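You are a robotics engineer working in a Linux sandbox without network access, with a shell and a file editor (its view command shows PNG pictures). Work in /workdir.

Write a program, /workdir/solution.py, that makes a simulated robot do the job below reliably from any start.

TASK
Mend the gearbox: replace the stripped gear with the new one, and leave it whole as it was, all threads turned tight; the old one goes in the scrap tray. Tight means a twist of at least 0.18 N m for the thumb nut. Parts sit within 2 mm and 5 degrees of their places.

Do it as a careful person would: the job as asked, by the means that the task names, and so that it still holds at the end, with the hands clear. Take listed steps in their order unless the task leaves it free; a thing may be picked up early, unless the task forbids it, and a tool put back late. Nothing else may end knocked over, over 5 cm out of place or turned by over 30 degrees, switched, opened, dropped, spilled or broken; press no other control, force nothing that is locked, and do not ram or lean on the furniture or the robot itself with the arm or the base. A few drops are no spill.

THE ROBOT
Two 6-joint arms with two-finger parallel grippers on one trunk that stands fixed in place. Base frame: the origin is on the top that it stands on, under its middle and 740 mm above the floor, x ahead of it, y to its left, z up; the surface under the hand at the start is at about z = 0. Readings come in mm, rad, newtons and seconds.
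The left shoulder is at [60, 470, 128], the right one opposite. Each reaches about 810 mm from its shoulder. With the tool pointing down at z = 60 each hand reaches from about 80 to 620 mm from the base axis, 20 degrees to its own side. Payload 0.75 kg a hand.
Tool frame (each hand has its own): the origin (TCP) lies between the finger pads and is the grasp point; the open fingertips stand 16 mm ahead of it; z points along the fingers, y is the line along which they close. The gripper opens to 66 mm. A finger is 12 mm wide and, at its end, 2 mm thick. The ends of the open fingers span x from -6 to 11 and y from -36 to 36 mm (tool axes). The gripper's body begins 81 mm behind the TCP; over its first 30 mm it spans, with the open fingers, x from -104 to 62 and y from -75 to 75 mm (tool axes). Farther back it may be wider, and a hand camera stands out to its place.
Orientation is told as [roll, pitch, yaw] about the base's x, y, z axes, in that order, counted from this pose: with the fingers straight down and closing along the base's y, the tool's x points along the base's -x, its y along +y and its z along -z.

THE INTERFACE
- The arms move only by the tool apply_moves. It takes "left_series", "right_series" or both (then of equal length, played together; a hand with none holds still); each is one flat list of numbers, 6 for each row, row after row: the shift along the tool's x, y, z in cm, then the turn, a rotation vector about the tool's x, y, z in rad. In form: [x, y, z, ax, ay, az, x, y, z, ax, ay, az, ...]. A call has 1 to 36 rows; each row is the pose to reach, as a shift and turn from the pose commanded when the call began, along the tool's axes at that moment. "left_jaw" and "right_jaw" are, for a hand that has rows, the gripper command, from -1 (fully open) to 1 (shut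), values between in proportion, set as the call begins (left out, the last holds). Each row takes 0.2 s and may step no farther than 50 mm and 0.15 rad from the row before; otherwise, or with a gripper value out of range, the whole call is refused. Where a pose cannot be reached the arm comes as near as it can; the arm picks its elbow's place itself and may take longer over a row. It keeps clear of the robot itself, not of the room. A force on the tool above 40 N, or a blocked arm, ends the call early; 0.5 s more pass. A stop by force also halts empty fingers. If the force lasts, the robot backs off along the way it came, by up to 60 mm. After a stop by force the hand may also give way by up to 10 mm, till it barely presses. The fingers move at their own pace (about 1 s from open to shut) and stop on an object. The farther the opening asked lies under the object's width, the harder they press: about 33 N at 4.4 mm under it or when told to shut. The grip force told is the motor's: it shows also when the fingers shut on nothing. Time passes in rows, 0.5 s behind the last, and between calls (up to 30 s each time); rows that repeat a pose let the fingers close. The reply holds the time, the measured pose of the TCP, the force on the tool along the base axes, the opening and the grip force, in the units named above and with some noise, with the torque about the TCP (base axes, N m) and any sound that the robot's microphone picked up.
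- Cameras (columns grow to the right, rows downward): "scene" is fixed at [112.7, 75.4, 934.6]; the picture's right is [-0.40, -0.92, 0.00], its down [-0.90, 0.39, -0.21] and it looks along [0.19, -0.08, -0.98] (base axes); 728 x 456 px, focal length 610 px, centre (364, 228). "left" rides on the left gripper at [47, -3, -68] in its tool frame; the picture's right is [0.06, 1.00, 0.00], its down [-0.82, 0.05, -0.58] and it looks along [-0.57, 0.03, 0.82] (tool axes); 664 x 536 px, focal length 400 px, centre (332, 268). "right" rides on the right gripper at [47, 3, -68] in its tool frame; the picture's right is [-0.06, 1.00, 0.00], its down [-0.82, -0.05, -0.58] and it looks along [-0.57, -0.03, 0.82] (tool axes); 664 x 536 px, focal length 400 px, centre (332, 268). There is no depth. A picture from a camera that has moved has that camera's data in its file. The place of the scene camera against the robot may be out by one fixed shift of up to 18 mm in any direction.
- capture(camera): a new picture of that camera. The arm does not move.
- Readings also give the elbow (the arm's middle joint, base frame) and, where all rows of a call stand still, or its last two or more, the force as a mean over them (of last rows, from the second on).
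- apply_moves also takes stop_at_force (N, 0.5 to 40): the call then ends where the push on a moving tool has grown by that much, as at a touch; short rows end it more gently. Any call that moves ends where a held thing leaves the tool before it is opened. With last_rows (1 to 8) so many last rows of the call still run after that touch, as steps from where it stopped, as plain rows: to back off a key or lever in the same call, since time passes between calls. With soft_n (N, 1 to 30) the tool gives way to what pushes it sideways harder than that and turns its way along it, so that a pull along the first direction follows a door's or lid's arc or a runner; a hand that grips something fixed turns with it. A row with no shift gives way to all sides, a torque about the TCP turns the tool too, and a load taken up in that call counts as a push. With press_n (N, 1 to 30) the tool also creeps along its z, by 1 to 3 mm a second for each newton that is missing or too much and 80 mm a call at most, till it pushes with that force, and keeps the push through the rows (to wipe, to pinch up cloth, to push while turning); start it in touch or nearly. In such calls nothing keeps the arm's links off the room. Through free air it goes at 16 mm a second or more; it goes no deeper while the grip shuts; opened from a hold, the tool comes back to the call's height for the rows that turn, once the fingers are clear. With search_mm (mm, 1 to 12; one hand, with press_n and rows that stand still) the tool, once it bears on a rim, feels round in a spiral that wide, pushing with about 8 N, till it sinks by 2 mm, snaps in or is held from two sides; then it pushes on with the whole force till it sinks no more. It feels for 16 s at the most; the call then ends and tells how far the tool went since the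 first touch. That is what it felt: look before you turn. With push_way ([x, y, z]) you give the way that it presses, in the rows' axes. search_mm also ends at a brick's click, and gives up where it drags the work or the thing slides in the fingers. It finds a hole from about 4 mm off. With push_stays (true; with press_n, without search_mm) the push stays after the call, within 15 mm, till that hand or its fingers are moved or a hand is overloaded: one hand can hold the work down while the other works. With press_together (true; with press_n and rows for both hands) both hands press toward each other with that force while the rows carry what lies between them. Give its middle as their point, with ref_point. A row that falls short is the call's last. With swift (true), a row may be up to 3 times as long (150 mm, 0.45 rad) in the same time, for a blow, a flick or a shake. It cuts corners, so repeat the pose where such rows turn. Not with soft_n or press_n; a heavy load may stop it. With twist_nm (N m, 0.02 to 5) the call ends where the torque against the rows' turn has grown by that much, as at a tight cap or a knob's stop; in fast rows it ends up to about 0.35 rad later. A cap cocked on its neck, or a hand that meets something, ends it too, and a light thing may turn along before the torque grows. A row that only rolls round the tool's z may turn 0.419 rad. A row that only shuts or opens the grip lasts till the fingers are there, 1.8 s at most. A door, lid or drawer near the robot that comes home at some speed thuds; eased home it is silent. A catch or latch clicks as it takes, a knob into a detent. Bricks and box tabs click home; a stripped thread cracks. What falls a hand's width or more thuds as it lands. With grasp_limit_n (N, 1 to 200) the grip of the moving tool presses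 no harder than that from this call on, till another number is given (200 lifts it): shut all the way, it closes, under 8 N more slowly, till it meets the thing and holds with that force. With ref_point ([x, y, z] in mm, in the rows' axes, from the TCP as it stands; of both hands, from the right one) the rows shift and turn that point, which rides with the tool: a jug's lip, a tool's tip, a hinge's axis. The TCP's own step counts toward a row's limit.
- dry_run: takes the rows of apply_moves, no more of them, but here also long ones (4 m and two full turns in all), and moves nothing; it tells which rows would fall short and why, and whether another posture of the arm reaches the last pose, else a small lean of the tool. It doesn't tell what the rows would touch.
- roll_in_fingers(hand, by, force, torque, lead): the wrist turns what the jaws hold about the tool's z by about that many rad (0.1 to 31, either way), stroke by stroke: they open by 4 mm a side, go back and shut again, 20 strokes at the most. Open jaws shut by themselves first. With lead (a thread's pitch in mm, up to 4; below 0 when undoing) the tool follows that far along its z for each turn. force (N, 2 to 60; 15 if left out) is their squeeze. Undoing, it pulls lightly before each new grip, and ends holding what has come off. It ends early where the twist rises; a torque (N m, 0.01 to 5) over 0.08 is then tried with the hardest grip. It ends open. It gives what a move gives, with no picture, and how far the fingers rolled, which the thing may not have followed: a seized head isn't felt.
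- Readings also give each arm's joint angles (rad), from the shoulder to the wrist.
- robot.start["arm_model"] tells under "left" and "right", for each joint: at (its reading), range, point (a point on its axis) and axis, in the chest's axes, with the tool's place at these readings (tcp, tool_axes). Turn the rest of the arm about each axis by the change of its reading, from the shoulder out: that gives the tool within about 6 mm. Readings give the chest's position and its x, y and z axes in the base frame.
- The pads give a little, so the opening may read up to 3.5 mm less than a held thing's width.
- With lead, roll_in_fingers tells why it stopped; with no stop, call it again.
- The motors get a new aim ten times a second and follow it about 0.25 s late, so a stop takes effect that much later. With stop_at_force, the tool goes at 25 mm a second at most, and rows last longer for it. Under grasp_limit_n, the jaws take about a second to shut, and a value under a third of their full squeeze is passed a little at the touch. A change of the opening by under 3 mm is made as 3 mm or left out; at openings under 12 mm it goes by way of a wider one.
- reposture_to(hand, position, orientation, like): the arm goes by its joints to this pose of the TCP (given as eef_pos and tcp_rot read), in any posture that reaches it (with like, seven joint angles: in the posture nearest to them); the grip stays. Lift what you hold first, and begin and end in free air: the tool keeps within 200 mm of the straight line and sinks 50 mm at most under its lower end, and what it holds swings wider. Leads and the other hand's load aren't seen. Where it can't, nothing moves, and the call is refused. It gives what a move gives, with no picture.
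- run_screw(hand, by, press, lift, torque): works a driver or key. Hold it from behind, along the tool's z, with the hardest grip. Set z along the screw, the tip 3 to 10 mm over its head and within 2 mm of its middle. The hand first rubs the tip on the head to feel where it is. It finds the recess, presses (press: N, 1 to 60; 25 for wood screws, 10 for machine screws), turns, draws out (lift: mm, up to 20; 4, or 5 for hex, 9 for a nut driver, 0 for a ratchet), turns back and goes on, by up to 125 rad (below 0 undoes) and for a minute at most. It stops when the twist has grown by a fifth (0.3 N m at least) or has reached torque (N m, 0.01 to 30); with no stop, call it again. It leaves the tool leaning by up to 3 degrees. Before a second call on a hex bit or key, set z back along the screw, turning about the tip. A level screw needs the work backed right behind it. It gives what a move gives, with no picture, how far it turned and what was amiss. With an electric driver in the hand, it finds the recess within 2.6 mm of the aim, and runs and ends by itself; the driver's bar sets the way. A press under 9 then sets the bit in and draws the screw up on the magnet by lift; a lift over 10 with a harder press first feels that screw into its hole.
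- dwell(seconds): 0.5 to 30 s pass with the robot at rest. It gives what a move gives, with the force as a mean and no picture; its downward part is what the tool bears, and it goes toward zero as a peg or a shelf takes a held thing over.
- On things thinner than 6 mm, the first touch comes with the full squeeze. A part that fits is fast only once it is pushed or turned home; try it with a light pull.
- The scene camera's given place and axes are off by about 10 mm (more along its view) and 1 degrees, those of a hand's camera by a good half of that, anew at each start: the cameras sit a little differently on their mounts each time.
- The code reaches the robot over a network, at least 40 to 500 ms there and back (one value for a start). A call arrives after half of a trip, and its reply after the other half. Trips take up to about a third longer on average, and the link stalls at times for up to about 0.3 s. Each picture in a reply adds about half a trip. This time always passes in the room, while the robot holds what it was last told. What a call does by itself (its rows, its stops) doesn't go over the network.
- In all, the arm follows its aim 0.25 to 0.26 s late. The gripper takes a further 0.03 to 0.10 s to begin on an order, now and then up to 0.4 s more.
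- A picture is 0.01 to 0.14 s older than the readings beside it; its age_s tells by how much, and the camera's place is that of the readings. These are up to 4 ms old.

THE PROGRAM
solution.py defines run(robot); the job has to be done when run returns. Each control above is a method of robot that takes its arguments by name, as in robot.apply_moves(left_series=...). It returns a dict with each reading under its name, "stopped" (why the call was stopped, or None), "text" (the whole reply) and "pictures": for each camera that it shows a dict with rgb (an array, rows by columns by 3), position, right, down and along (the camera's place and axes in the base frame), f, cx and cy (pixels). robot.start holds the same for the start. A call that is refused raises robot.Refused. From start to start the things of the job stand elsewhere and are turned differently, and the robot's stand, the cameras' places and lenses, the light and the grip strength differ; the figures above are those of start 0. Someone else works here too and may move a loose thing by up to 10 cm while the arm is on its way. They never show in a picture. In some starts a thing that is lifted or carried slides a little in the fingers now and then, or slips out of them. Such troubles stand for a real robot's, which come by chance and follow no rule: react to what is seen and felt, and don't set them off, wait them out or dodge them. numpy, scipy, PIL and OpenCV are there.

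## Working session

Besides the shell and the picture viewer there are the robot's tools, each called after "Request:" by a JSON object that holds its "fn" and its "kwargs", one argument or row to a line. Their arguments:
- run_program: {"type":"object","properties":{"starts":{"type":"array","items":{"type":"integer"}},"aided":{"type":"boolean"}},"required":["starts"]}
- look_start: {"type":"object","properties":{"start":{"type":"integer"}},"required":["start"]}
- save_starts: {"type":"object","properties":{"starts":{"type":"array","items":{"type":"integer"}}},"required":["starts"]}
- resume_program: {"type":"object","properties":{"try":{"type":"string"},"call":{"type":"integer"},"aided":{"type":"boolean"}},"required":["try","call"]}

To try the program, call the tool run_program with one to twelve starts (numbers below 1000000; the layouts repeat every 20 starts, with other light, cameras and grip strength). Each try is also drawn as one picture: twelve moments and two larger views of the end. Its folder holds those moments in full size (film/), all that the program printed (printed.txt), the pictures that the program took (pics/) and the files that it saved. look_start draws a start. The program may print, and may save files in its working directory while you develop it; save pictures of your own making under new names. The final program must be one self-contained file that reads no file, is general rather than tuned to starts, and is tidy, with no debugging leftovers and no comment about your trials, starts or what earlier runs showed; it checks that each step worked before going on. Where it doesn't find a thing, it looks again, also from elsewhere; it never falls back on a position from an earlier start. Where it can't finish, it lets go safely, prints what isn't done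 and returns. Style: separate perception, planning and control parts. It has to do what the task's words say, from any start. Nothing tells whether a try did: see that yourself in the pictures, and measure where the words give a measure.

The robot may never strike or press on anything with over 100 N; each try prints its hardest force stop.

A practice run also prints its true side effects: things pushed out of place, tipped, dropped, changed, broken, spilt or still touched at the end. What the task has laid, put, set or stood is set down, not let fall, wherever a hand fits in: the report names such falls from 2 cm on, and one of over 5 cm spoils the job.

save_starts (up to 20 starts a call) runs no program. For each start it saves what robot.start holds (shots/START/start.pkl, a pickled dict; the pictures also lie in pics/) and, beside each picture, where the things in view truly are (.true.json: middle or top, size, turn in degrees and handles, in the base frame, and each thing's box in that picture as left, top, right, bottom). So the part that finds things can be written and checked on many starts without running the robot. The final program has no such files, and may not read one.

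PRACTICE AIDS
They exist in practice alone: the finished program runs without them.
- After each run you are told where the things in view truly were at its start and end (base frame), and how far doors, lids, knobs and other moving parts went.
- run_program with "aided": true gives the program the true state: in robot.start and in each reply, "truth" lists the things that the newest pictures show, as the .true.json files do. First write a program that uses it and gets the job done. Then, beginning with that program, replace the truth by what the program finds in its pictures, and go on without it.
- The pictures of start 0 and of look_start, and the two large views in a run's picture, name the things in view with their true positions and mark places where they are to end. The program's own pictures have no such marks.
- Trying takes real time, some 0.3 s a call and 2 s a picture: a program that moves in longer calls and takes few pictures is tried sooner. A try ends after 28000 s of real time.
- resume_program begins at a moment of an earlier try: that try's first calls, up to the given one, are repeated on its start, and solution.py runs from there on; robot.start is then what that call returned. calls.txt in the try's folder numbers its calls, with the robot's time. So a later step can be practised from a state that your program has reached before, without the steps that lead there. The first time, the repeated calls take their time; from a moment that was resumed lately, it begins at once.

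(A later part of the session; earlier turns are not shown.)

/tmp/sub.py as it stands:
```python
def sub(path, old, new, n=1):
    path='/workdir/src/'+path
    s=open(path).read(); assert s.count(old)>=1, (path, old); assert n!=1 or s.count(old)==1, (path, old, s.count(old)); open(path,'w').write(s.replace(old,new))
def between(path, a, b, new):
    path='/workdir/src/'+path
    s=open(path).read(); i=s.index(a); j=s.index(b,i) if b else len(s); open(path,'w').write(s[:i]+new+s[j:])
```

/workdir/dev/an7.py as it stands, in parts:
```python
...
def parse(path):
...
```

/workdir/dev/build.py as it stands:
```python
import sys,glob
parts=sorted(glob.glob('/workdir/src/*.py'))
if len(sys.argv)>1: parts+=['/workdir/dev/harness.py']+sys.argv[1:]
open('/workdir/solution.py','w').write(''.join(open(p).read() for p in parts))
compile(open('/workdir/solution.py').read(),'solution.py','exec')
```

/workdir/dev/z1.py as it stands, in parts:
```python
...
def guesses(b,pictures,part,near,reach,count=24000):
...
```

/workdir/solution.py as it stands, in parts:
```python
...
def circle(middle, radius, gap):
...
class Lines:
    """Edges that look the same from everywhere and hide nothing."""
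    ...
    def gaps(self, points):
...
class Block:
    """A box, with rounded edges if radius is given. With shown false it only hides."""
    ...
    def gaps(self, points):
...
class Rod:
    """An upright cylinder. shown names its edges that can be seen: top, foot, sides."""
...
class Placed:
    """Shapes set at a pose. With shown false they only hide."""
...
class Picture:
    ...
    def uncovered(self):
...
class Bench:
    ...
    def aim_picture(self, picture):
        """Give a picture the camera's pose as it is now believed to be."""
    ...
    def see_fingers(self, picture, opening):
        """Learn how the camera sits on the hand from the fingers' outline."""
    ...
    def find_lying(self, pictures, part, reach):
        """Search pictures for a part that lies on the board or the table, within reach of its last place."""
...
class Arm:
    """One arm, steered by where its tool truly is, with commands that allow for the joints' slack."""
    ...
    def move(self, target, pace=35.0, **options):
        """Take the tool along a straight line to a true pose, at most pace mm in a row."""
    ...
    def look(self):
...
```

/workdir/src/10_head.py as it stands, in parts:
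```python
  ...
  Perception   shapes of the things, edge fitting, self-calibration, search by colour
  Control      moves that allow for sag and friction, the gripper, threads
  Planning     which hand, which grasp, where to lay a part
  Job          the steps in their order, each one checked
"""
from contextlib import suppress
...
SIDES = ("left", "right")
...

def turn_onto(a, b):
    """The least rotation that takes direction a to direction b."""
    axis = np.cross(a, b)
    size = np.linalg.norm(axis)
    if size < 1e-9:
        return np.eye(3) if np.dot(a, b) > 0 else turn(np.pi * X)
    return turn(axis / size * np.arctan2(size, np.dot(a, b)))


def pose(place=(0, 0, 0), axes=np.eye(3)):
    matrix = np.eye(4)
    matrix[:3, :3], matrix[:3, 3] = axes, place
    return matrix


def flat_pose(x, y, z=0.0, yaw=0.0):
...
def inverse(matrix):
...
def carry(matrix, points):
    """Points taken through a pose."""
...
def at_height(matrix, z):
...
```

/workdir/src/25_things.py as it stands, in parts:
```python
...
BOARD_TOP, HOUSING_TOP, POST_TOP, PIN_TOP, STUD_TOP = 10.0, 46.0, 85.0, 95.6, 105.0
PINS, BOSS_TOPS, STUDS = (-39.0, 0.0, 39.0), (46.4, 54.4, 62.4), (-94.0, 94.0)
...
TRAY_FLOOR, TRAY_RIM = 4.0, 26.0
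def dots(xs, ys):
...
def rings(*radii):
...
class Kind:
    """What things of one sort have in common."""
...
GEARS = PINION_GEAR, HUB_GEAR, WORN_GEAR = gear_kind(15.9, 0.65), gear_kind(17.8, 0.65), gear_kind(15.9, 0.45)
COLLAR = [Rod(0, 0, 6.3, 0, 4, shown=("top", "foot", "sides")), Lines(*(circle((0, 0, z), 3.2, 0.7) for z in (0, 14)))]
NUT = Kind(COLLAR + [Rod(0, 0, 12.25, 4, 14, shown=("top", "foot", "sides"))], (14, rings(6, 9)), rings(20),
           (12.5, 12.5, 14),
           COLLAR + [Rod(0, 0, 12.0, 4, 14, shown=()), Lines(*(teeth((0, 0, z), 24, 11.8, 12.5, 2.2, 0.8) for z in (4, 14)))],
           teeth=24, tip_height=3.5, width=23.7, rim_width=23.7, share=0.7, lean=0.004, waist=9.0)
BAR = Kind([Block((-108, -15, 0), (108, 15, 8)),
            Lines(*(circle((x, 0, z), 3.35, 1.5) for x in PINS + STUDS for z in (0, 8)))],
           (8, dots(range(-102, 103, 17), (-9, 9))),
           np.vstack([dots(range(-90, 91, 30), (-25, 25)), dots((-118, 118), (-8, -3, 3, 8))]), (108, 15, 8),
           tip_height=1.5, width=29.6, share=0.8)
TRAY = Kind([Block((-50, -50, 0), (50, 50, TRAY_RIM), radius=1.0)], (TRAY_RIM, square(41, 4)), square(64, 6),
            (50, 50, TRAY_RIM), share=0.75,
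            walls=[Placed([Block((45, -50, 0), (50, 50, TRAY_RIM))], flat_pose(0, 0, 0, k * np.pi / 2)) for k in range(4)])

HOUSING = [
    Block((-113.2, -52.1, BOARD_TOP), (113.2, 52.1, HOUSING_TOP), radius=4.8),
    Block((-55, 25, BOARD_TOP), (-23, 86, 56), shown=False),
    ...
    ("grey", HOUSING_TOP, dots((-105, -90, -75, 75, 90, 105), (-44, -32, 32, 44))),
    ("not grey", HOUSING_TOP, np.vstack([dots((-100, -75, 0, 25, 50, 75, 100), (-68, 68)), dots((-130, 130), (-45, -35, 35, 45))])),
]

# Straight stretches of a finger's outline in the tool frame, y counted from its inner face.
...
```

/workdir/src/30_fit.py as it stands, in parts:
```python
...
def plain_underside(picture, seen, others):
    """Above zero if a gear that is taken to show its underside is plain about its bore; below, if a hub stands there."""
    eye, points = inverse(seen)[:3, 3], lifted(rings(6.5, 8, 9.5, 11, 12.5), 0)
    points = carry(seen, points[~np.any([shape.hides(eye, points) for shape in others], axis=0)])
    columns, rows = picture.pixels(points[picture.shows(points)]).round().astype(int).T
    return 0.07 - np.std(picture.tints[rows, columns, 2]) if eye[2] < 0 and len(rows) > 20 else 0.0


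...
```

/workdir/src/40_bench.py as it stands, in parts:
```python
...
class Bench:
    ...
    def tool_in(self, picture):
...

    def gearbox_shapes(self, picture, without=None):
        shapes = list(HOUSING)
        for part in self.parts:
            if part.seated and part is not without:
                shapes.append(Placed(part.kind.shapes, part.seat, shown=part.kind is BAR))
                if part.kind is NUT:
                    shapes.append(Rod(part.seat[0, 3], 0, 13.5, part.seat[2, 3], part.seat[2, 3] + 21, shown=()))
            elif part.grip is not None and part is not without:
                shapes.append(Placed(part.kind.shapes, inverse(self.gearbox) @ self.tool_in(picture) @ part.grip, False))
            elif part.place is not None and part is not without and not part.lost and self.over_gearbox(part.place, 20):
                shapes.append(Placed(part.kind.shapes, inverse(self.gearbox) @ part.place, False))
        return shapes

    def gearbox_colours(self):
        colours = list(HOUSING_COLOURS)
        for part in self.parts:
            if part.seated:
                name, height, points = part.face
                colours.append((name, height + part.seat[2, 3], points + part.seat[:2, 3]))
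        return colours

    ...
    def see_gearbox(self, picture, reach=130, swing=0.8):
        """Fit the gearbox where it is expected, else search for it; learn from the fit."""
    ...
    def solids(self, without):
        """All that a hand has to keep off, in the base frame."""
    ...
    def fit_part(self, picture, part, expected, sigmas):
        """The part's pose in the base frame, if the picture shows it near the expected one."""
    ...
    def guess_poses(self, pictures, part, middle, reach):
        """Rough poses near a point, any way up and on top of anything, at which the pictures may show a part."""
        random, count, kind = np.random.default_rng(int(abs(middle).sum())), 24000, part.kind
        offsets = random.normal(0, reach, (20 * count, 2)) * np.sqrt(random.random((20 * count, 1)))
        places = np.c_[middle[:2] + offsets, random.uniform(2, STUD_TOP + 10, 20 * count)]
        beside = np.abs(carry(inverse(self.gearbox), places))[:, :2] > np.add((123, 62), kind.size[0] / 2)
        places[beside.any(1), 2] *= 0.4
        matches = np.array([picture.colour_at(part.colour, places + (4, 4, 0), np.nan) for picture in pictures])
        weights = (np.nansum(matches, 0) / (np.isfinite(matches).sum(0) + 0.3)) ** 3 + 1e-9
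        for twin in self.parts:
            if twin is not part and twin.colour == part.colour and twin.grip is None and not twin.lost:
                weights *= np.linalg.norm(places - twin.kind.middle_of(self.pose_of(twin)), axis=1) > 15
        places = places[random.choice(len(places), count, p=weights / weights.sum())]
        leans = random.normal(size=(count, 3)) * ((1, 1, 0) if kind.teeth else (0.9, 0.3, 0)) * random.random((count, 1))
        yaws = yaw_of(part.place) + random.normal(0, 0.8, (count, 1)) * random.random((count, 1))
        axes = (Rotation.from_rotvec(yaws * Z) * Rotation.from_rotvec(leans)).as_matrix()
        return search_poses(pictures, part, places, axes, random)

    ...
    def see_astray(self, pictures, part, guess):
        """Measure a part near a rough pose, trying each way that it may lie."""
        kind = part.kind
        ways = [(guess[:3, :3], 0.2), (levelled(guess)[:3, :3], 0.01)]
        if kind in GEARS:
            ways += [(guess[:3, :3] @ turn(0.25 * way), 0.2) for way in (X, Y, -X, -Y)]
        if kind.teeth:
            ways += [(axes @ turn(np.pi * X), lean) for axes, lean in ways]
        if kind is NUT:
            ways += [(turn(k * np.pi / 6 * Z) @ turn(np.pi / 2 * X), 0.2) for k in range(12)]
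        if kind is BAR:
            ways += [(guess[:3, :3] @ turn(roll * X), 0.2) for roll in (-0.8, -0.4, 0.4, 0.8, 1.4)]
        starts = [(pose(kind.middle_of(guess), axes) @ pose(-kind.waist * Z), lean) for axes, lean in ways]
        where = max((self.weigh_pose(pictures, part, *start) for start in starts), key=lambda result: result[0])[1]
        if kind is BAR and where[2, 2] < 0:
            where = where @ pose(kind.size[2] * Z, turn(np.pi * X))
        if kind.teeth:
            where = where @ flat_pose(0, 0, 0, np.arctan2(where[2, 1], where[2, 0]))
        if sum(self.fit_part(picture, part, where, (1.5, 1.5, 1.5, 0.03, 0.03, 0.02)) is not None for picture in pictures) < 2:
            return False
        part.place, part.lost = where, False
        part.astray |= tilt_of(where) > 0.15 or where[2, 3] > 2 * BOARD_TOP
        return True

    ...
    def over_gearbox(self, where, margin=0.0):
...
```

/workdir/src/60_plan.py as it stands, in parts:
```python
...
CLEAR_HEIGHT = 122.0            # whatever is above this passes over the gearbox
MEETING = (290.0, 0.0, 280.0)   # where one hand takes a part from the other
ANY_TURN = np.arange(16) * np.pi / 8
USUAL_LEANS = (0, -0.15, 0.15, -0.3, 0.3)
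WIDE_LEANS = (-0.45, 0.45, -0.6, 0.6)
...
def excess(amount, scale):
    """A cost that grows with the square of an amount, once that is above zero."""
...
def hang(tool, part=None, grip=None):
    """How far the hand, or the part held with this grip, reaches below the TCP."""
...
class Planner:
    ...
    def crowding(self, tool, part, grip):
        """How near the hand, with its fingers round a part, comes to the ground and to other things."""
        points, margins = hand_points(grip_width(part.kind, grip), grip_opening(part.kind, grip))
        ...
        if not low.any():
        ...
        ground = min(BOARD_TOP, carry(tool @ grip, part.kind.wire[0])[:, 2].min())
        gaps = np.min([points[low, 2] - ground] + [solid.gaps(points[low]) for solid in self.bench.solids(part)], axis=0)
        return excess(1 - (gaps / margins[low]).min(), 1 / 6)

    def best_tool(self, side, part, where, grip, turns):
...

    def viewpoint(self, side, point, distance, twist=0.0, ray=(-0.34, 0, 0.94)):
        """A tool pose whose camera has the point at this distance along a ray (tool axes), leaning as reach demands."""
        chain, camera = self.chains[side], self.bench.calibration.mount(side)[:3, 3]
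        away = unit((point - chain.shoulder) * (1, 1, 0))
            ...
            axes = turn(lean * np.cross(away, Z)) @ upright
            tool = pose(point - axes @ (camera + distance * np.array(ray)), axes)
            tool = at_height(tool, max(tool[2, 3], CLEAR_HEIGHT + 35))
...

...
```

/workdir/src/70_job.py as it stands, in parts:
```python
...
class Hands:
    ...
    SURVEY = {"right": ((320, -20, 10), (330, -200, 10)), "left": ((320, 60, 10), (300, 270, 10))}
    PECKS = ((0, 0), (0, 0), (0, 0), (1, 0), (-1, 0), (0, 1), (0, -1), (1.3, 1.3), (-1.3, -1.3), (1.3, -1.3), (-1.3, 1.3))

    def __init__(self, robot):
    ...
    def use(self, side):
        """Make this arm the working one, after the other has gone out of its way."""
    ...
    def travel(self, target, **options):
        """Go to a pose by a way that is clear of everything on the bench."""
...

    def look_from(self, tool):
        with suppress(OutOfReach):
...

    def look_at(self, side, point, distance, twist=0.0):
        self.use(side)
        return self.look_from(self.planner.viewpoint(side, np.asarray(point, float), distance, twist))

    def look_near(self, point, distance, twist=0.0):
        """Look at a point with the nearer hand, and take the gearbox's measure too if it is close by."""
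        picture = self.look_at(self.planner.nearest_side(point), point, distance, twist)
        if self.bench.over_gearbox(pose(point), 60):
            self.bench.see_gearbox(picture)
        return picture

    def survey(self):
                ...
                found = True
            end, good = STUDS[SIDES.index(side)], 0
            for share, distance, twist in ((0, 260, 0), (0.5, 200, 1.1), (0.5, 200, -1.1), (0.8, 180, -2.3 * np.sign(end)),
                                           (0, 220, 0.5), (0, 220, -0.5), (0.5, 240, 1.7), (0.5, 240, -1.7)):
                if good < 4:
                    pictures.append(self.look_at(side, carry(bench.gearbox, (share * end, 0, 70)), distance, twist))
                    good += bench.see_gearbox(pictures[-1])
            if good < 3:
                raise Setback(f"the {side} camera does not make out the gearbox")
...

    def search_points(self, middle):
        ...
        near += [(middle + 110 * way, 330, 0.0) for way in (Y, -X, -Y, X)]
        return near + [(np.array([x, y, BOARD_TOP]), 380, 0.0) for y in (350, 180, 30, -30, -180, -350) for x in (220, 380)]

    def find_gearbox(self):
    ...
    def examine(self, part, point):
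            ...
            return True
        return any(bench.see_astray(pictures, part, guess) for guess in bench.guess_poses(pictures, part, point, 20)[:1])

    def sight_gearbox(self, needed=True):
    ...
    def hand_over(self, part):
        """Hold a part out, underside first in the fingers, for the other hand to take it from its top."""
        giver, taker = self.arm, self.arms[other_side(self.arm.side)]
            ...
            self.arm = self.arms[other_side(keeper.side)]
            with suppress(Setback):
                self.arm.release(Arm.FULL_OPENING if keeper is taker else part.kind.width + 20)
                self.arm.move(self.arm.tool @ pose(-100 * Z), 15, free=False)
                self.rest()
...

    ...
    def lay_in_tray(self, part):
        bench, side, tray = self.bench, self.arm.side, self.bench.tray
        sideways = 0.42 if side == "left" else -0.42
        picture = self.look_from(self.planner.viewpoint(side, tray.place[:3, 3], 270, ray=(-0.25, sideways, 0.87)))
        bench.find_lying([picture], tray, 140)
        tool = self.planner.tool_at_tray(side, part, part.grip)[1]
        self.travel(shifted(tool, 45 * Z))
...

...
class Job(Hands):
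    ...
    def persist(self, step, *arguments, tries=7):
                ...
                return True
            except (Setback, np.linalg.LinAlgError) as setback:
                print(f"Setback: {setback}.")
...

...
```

View /tmp/m.png

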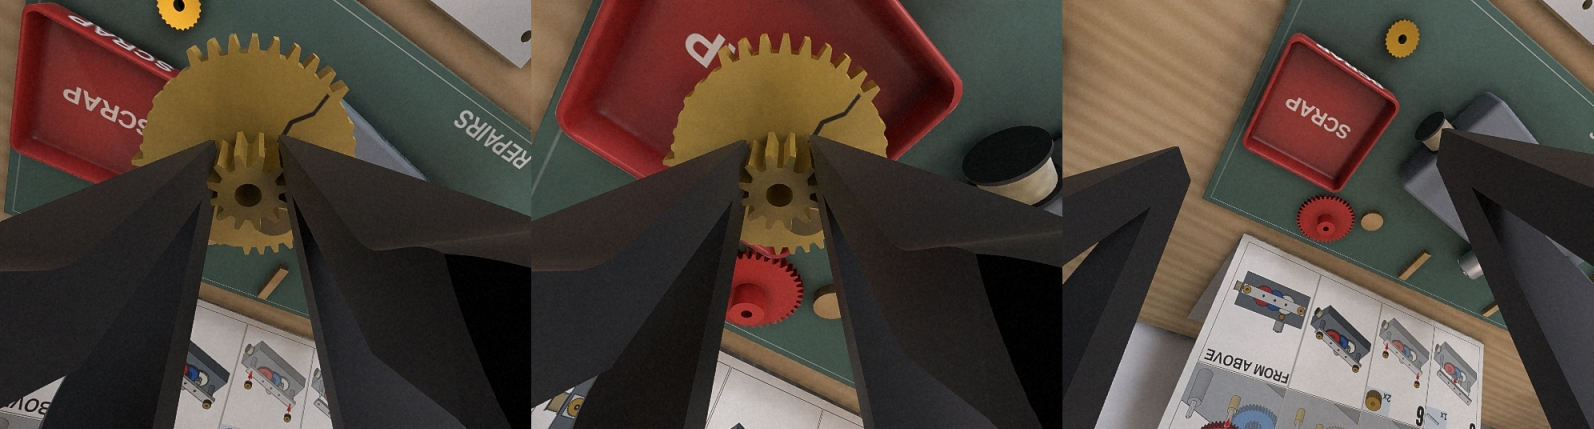

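```bash
cd /workdir; python3 - <<'E'
exec(open('/workdir/dev/sub.py').read())
sub('70_job.py','''        sideways = 0.42 if side == "left" else -0.42
        picture = self.look_from(self.planner.viewpoint(side, tray.place[:3, 3], 270, ray=(-0.25, sideways, 0.87)))
        bench.find_lying([picture], tray, 140)
''','')
sub('60_plan.py','''    def viewpoint(self, side, point, distance, twist=0.0, ray=(-0.34, 0, 0.94)):
        """A tool pose whose camera has the point at this distance along a ray (tool axes), leaning as reach demands."""
''','''    def viewpoint(self, side, point, distance, twist):
        """A tool pose whose camera has the point in clear view at this distance, leaning as reach demands."""
''')
sub('60_plan.py','(camera + distance * np.array(ray))','(camera + distance * CLEAR_SIGHT)')
sub('60_plan.py','''MEETING = (290.0, 0.0, 280.0)   # where one hand takes a part from the other
''','''MEETING = (290.0, 0.0, 280.0)   # where one hand takes a part from the other
CLEAR_SIGHT = 0.94 * Z - 0.34 * X   # the line of sight past the fingers, in the tool's axes
''')
between('70_job.py','    def look_from(self, tool):','    def look_near(self','''    def look_at(self, side, point, distance, twist=0.0):
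        arm = self.use(side)
        with suppress(OutOfReach):
            self.travel(self.planner.viewpoint(side, np.asarray(point, float), distance, twist),
                        opening=None if self.held else Arm.FULL_OPENING)
        picture = arm.look()
        if not self.seat_known[side] and not self.held:
            self.seat_known[side] = self.bench.see_fingers(picture.uncovered(), arm.opening)
        return self.bench.aim_picture(picture)

''')
E
grep -n "look_from" -r src dev/trace.py dev/drops.py dev/x22.py; python3 dev/build.py; awk 'length>120 {print FILENAME":"FNR": "length}' src/*.py; python3 -m pyflakes solution.py 2>&1 | head; python3 - <<'E'
import re,ast,collections
s=open('/workdir/solution.py').read(); t=ast.parse(s)
names=collections.Counter(re.findall(r'[A-Za-z_]\w*',s))
for n in ast.walk(t):
    if isinstance(n,(ast.FunctionDef,ast.ClassDef)) and names[n.name]<2: print('unused',n.name)
    if isinstance(n,ast.Name) and isinstance(n.ctx,ast.Store) and names[n.id]<2: print('unused var',n.id)
    if isinstance(n,ast.Attribute) and isinstance(n.ctx,ast.Store) and names[n.attr]<2: print('unused attr',n.attr)
    if isinstance(n,ast.FunctionDef):
        used={m.id for m in ast.walk(n) if isinstance(m,ast.Name) and isinstance(m.ctx,ast.Load)}
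        for a in n.args.args:
            if a.arg not in used and a.arg!='self': print('unused arg',n.name,a.arg)
        for m in ast.walk(n):
            if isinstance(m,ast.Name) and isinstance(m.ctx,ast.Store) and m.id not in used and m.id!='_': print('unused local',n.name,m.id)
E
```

```text
src/25_things.py:74: 126
src/25_things.py:83: 123
src/25_things.py:97: 132
src/30_fit.py:178: 121
src/40_bench.py:60: 121
src/40_bench.py:181: 121
src/40_bench.py:218: 127
src/60_plan.py:94: 121
src/70_job.py:10: 122
src/70_job.py:91: 123
src/70_job.py:108: 124
src/70_job.py:142: 121
src/70_job.py:519: 126
python3.13: No module named pyflakes
unused turn_onto
unused local search_colours score
unused local search_colours score
unused arg edges eye
unused arg hides eye
```

```bash
cd /workdir; python3 - <<'E'
import cv2,glob
im=cv2.imread('runs/039_start238/film/11_1536s.png'); print(im.shape)
h,w=im.shape[:2]
for f in sorted(glob.glob('shots/[0-9]/pics/*scene*.png'))[:2]: print(f)
E
ls shots/0 shots/0/pics start0/pics
```

```text
(400, 640, 3)
shots/0/pics/000_scene.png
shots/1/pics/000_scene.png
shots/0:
pics
start.pkl

shots/0/pics:
000_left.json
000_left.png
000_left.true.json
000_right.json
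000_right.png
000_right.true.json
000_scene.json
000_scene.png
000_scene.true.json

start0/pics:
000_left.json
000_left.png
000_right.json
000_right.png
000_scene.json
000_scene.png
```

```bash
cd /workdir; python3 - <<'E'
exec(open('/workdir/dev/sub.py').read())
between('10_head.py','def turn_onto(a, b):','def pose(place','')
sub('10_head.py','''  Control      moves that allow for sag and friction, the gripper, threads
  Planning     which hand, which grasp, where to lay a part
  Job          the steps in their order, each one checked
''','''  Control      moves that allow for sag and friction, and the gripper
  Planning     which hand, which grasp, where to look from, where to lay a part
  Job          the skills built from these, and the steps in their order, each one checked
''')
between('25_things.py','COLLAR = [','BAR = Kind(','''COLLAR = [Rod(0, 0, 6.3, 0, 4, shown=("top", "foot", "sides")), Lines(*(circle((0, 0, z), 3.2, 0.7) for z in (0, 14)))]
KNURL = [Rod(0, 0, 12.0, 4, 14, shown=()), Lines(*(teeth((0, 0, z), 24, 11.8, 12.5, 2.2, 0.8) for z in (4, 14)))]
NUT = Kind(COLLAR + [Rod(0, 0, 12.25, 4, 14, shown=("top", "foot", "sides"))],
           (14, rings(6, 9)), rings(20), (12.5, 12.5, 14), COLLAR + KNURL,
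           teeth=24, tip_height=3.5, width=23.7, rim_width=23.7, share=0.7, lean=0.004, waist=9.0)
''')
sub('25_things.py','''            (50, 50, TRAY_RIM), share=0.75,
            walls=[Placed([Block((45, -50, 0), (50, 50, TRAY_RIM))], flat_pose(0, 0, 0, k * np.pi / 2)) for k in range(4)])
''','''            (50, 50, TRAY_RIM), share=0.75,
            walls=[Placed([Block((45, -50, 0), (50, 50, TRAY_RIM))], flat_pose(0, 0, 0, k * np.pi / 2))
                   for k in range(4)])
''')
sub('25_things.py','''    ("not grey", HOUSING_TOP, np.vstack([dots((-100, -75, 0, 25, 50, 75, 100), (-68, 68)), dots((-130, 130), (-45, -35, 35, 45))])),
''','''    ("not grey", HOUSING_TOP, np.vstack([dots((-100, -75, 0, 25, 50, 75, 100), (-68, 68)),
                                         dots((-130, 130), (-45, -35, 35, 45))])),
''')
sub('25_things.py','''HOUSING = [
''','''# The box itself, its motor and winch drum, the posts with their studs, the bosses with their pins.
HOUSING = [
''')
sub('30_fit.py','"""Above zero if a gear that is taken to show its underside is plain about its bore; below, if a hub stands there."""',
 '"""For a gear taken to show its underside: above zero if it is plain about its bore, below if a hub is there."""')
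sub('40_bench.py','''            elif part.place is not None and part is not without and not part.lost and self.over_gearbox(part.place, 20):
''','''            elif part.place is not None and part is not without and not part.lost and self.over_gearbox(part.place, 20):
''')
between('40_bench.py','    def gearbox_shapes(self','    def gearbox_colours','''    def gearbox_shapes(self, picture, without=None):
        """The gearbox's outline as it now is, with all that may hide some of it, in its own frame."""
        shapes, back = list(HOUSING), inverse(self.gearbox)
        for part in (part for part in self.parts if part is not without):
            if part.seated:
                shapes.append(Placed(part.kind.shapes, part.seat, shown=part.kind is BAR))
                if part.kind is NUT:
                    shapes.append(Rod(part.seat[0, 3], 0, 13.5, part.seat[2, 3], part.seat[2, 3] + 21, shown=()))
            elif part.grip is not None:
                shapes.append(Placed(part.kind.shapes, back @ self.tool_in(picture) @ part.grip, shown=False))
            elif part.place is not None and not part.lost and self.over_gearbox(part.place, 20):
                shapes.append(Placed(part.kind.shapes, back @ part.place, shown=False))
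        return shapes

''')
sub('40_bench.py','''        leans = random.normal(size=(count, 3)) * ((1, 1, 0) if kind.teeth else (0.9, 0.3, 0)) * random.random((count, 1))
''','''        sways = (1, 1, 0) if kind.teeth else (0.9, 0.3, 0)
        leans = random.normal(size=(count, 3)) * sways * random.random((count, 1))
''')
sub('40_bench.py','''        if sum(self.fit_part(picture, part, where, (1.5, 1.5, 1.5, 0.03, 0.03, 0.02)) is not None for picture in pictures) < 2:
''','''        fits = [self.fit_part(picture, part, where, (1.5, 1.5, 1.5, 0.03, 0.03, 0.02)) for picture in pictures]
        if sum(fit is not None for fit in fits) < 2:
''')
sub('60_plan.py','''        gaps = np.min([points[low, 2] - ground] + [solid.gaps(points[low]) for solid in self.bench.solids(part)], axis=0)
        return excess(1 - (gaps / margins[low]).min(), 1 / 6)
''','''        gaps = [points[low, 2] - ground] + [solid.gaps(points[low]) for solid in self.bench.solids(part)]
        return excess(1 - np.min(gaps / margins[low]), 1 / 6)
''')
sub('70_job.py','''    PECKS = ((0, 0), (0, 0), (0, 0), (1, 0), (-1, 0), (0, 1), (0, -1), (1.3, 1.3), (-1.3, -1.3), (1.3, -1.3), (-1.3, 1.3))
''','''    # Views of the gearbox to calibrate on: how far toward the arm's own end, distance, twist of the hand.
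    VIEWS = ((0, 260, 0), (0.5, 200, 1.1), (0.5, 200, -1.1), (0.8, 180, 2.3),
             (0, 220, 0.5), (0, 220, -0.5), (0.5, 240, 1.7), (0.5, 240, -1.7))
    # Offsets to try in turn when a part does not go on.
    PECKS = ((0, 0), (0, 0), (0, 0), (1, 0), (-1, 0), (0, 1), (0, -1), *product((1.3, -1.3), repeat=2))
''')
between('70_job.py','            end, good = STUDS','            if good < 3:','''            end, good = STUDS[SIDES.index(side)], 0
            for share, distance, twist in self.VIEWS:
                if good < 4:
                    point = carry(bench.gearbox, (share * end, 0, 70))
                    pictures.append(self.look_at(side, point, distance, -twist * np.sign(end)))
                    good += bench.see_gearbox(pictures[-1])
''')
sub('70_job.py','''        return near + [(np.array([x, y, BOARD_TOP]), 380, 0.0) for y in (350, 180, 30, -30, -180, -350) for x in (220, 380)]
''','''        bench = product((350, 180, 30, -30, -180, -350), (220, 380))
        return near + [(np.array([x, y, BOARD_TOP]), 380, 0.0) for y, x in bench]
''')
sub('70_job.py','''        return any(bench.see_astray(pictures, part, guess) for guess in bench.guess_poses(pictures, part, point, 20)[:1])
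''','''        guesses = bench.guess_poses(pictures, part, point, 20)
        return bool(guesses) and bench.see_astray(pictures, part, guesses[0])
''')
sub('70_job.py','''            with suppress(Setback):
                self.arm.move(at_height(self.arm.tool, hang(self.arm.tool, part, part.grip)), 4, free=False, stop_at_force=15)
''','''            table = at_height(self.arm.tool, hang(self.arm.tool, part, part.grip))
            with suppress(Setback):
                self.arm.move(table, 4, free=False, stop_at_force=15)
''')
sub('70_job.py','except (Setback, np.linalg.LinAlgError) as setback:','except (Setback, ValueError) as setback:')
sub('70_job.py','"""Hold a part out, underside first in the fingers, for the other hand to take it from its top."""','"""Turn over a part that is held by its underside: the other hand takes it by its top in mid-air."""')
E
python3 dev/build.py; awk 'length>120 {print FILENAME":"FNR": "length}' src/*.py; grep -n "^$" -A1 solution.py | awk 'NR>0' >/dev/null; python3 - <<'E'
import re
s=open('/workdir/solution.py').read()
print([s[:m.start()].count('\n') for m in re.finditer(r'\n\n\n\n',s)], [s[:m.start()].count('\n') for m in re.finditer(r'[^\n]\n\n?# =====.*\n# \w',s)], len(s.split('\n')))
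print(re.findall(r'#.*',s))
E
```

```text
[359, 861] [198, 364, 510] 2170
['# =====================================================================', '# Geometry', '# =====================================================================', '# from shoulder to wrist; beyond it the arm steers badly', '# =====================================================================', '# Perception: shapes', '# =====================================================================', '# A shape gives points on its edges with their directions, as seen from an eye. It tells which', '# points it hides, and how far points are outside it. All is in the frame of the thing it belongs to.', '# =====================================================================', '# Perception: the things of the job', '# =====================================================================', "# The gearbox's frame lies on the table under the middle of its bar, x along the bar", "# toward the winch drum. A loose part's frame is at the middle of its underside.", '# the outline as seen from afar', "# a height, and points there that have the thing's colour", '# points beside it that do not', '# half length, half width, height', '# the outline as seen from close by', '# of a round thing', '# of the fingertips over its underside, in a grasp', '# the opening that the gripper reads on it, from above', '# and on its broadest part', '# how much of its outline must lie on edges for a fit to count', '# how far it may well lean where it lies', '# the height of the middle of its broadest part', '# of a hollow thing', '# The box itself, its motor and winch drum, the posts with their studs, the bosses with their pins.', "# Straight stretches of a finger's outline in the tool frame, y counted from its inner face.", "# where it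 belongs, in the gearbox's frame", '# where it was last seen lying, in the base frame', '# how it is held, in the tool frame', '# place only tells where to begin the search', '# it has fallen, or lies in a way that it was not laid', '# =====================================================================', '# Perception: pictures, search by colour, fitting shapes to edges', '# =====================================================================', '# Ranges of log(red / green), log(blue / green) and log(brightness), taken against the board.', "# the thing's pose in the camera's frame", "# its covariance, along the thing's own axes", '# the share of its visible outline that lies on edges', '# how many points of the outline are visible', '# how far it lies from what was expected (squared, in sigmas)', '# =====================================================================', '# Perception: self-calibration', '# =====================================================================', '# =====================================================================', '# Perception: what is known of the bench', '# =====================================================================', '# =====================================================================', '# Control', '# =====================================================================', '# rad for each mm of lever', '# what a miss in each direction counts, in mm', '# how far each joint moves the tool, roughly', '# the opening to be read while something is held', '# =====================================================================', '# Planning', '# =====================================================================', '# whatever is above this passes over the gearbox', '# where one hand takes a part from the other', "# the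 line of sight past the fingers, in the tool's axes", '# the leans from which a grip counts as one from the side, or from below', '# =====================================================================', '# The job', '# =====================================================================', "# Views of the gearbox to calibrate on: how far toward the arm's own end, distance, twist of the hand.", '# Offsets to try in turn when a part does not go on.', '# the height at which each nut was seen while it was still tight', '# Threads. The wrist turns the nut in strokes, and between them the open fingers go back and are centred anew.', '# more than a pin']
```

```bash
cd /workdir; python3 - <<'E'
import glob
for i,p in enumerate(sorted(glob.glob('src/*.py'))):
    s=open(p).read().strip('\n')+'\n'
    open(p,'w').write(('\n\n' if i else '')+s)
E
python3 dev/build.py; python3 - <<'E'
import re
s=open('/workdir/solution.py').read()
print([s[:m.start()].count('\n') for m in re.finditer(r'\n\n\n\n',s)], [s[:m.start()].count('\n') for m in re.finditer(r'[^\n]\n\n?# =====.*\n# \w',s)], len(s.split('\n')), 'truth' in s, 'open(' in s)
E
python3 dev/t4.py runs/027_start10[0-3] 2>&1 | tail -30 | cut -c1-200; python3 dev/build.py; cp solution.py dev/old/solution_040.py
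```

```text
[] [198, 363] 2169 False False
100 7.6s lefN:L>(358,234) rigN:R>(223,-132) bar:L>(286,240) red:L>(301,348) blu:L>(136,78t) str:L>(136,0t) str:R new:L~0.22 blu:L red:L bar:L~0.15!3 lefN:L rigN:R
101 7.7s lefN:L>(250,261) rigN:R>(277,-129) bar:L>(169,159t) red:L>(307,336) blu:L>(385,186) str:L>(169,3t) str:R new:L blu:L red:L bar:L~0.15!2 lefN:L rigN:R
102 7.8s lefN:L>(229,243) rigN:R>(223,-78) bar:L>(145,159t) red:L>(235,330) blu:L>(349,252) str:L>(142,3t) str:R new:L blu:L red:L bar:L~0.15!2 lefN:L rigN:R
103 9.1s lefN:L>(346,345) rigN:R>(271,-129) bar:L>(364,282) red:L>(190,78t) blu:L>(169,150t) str:L>(169,-6t) str:R new:L~0.21 blu:L red:L bar:L~0.15!2 lefN:L rigN:R
```

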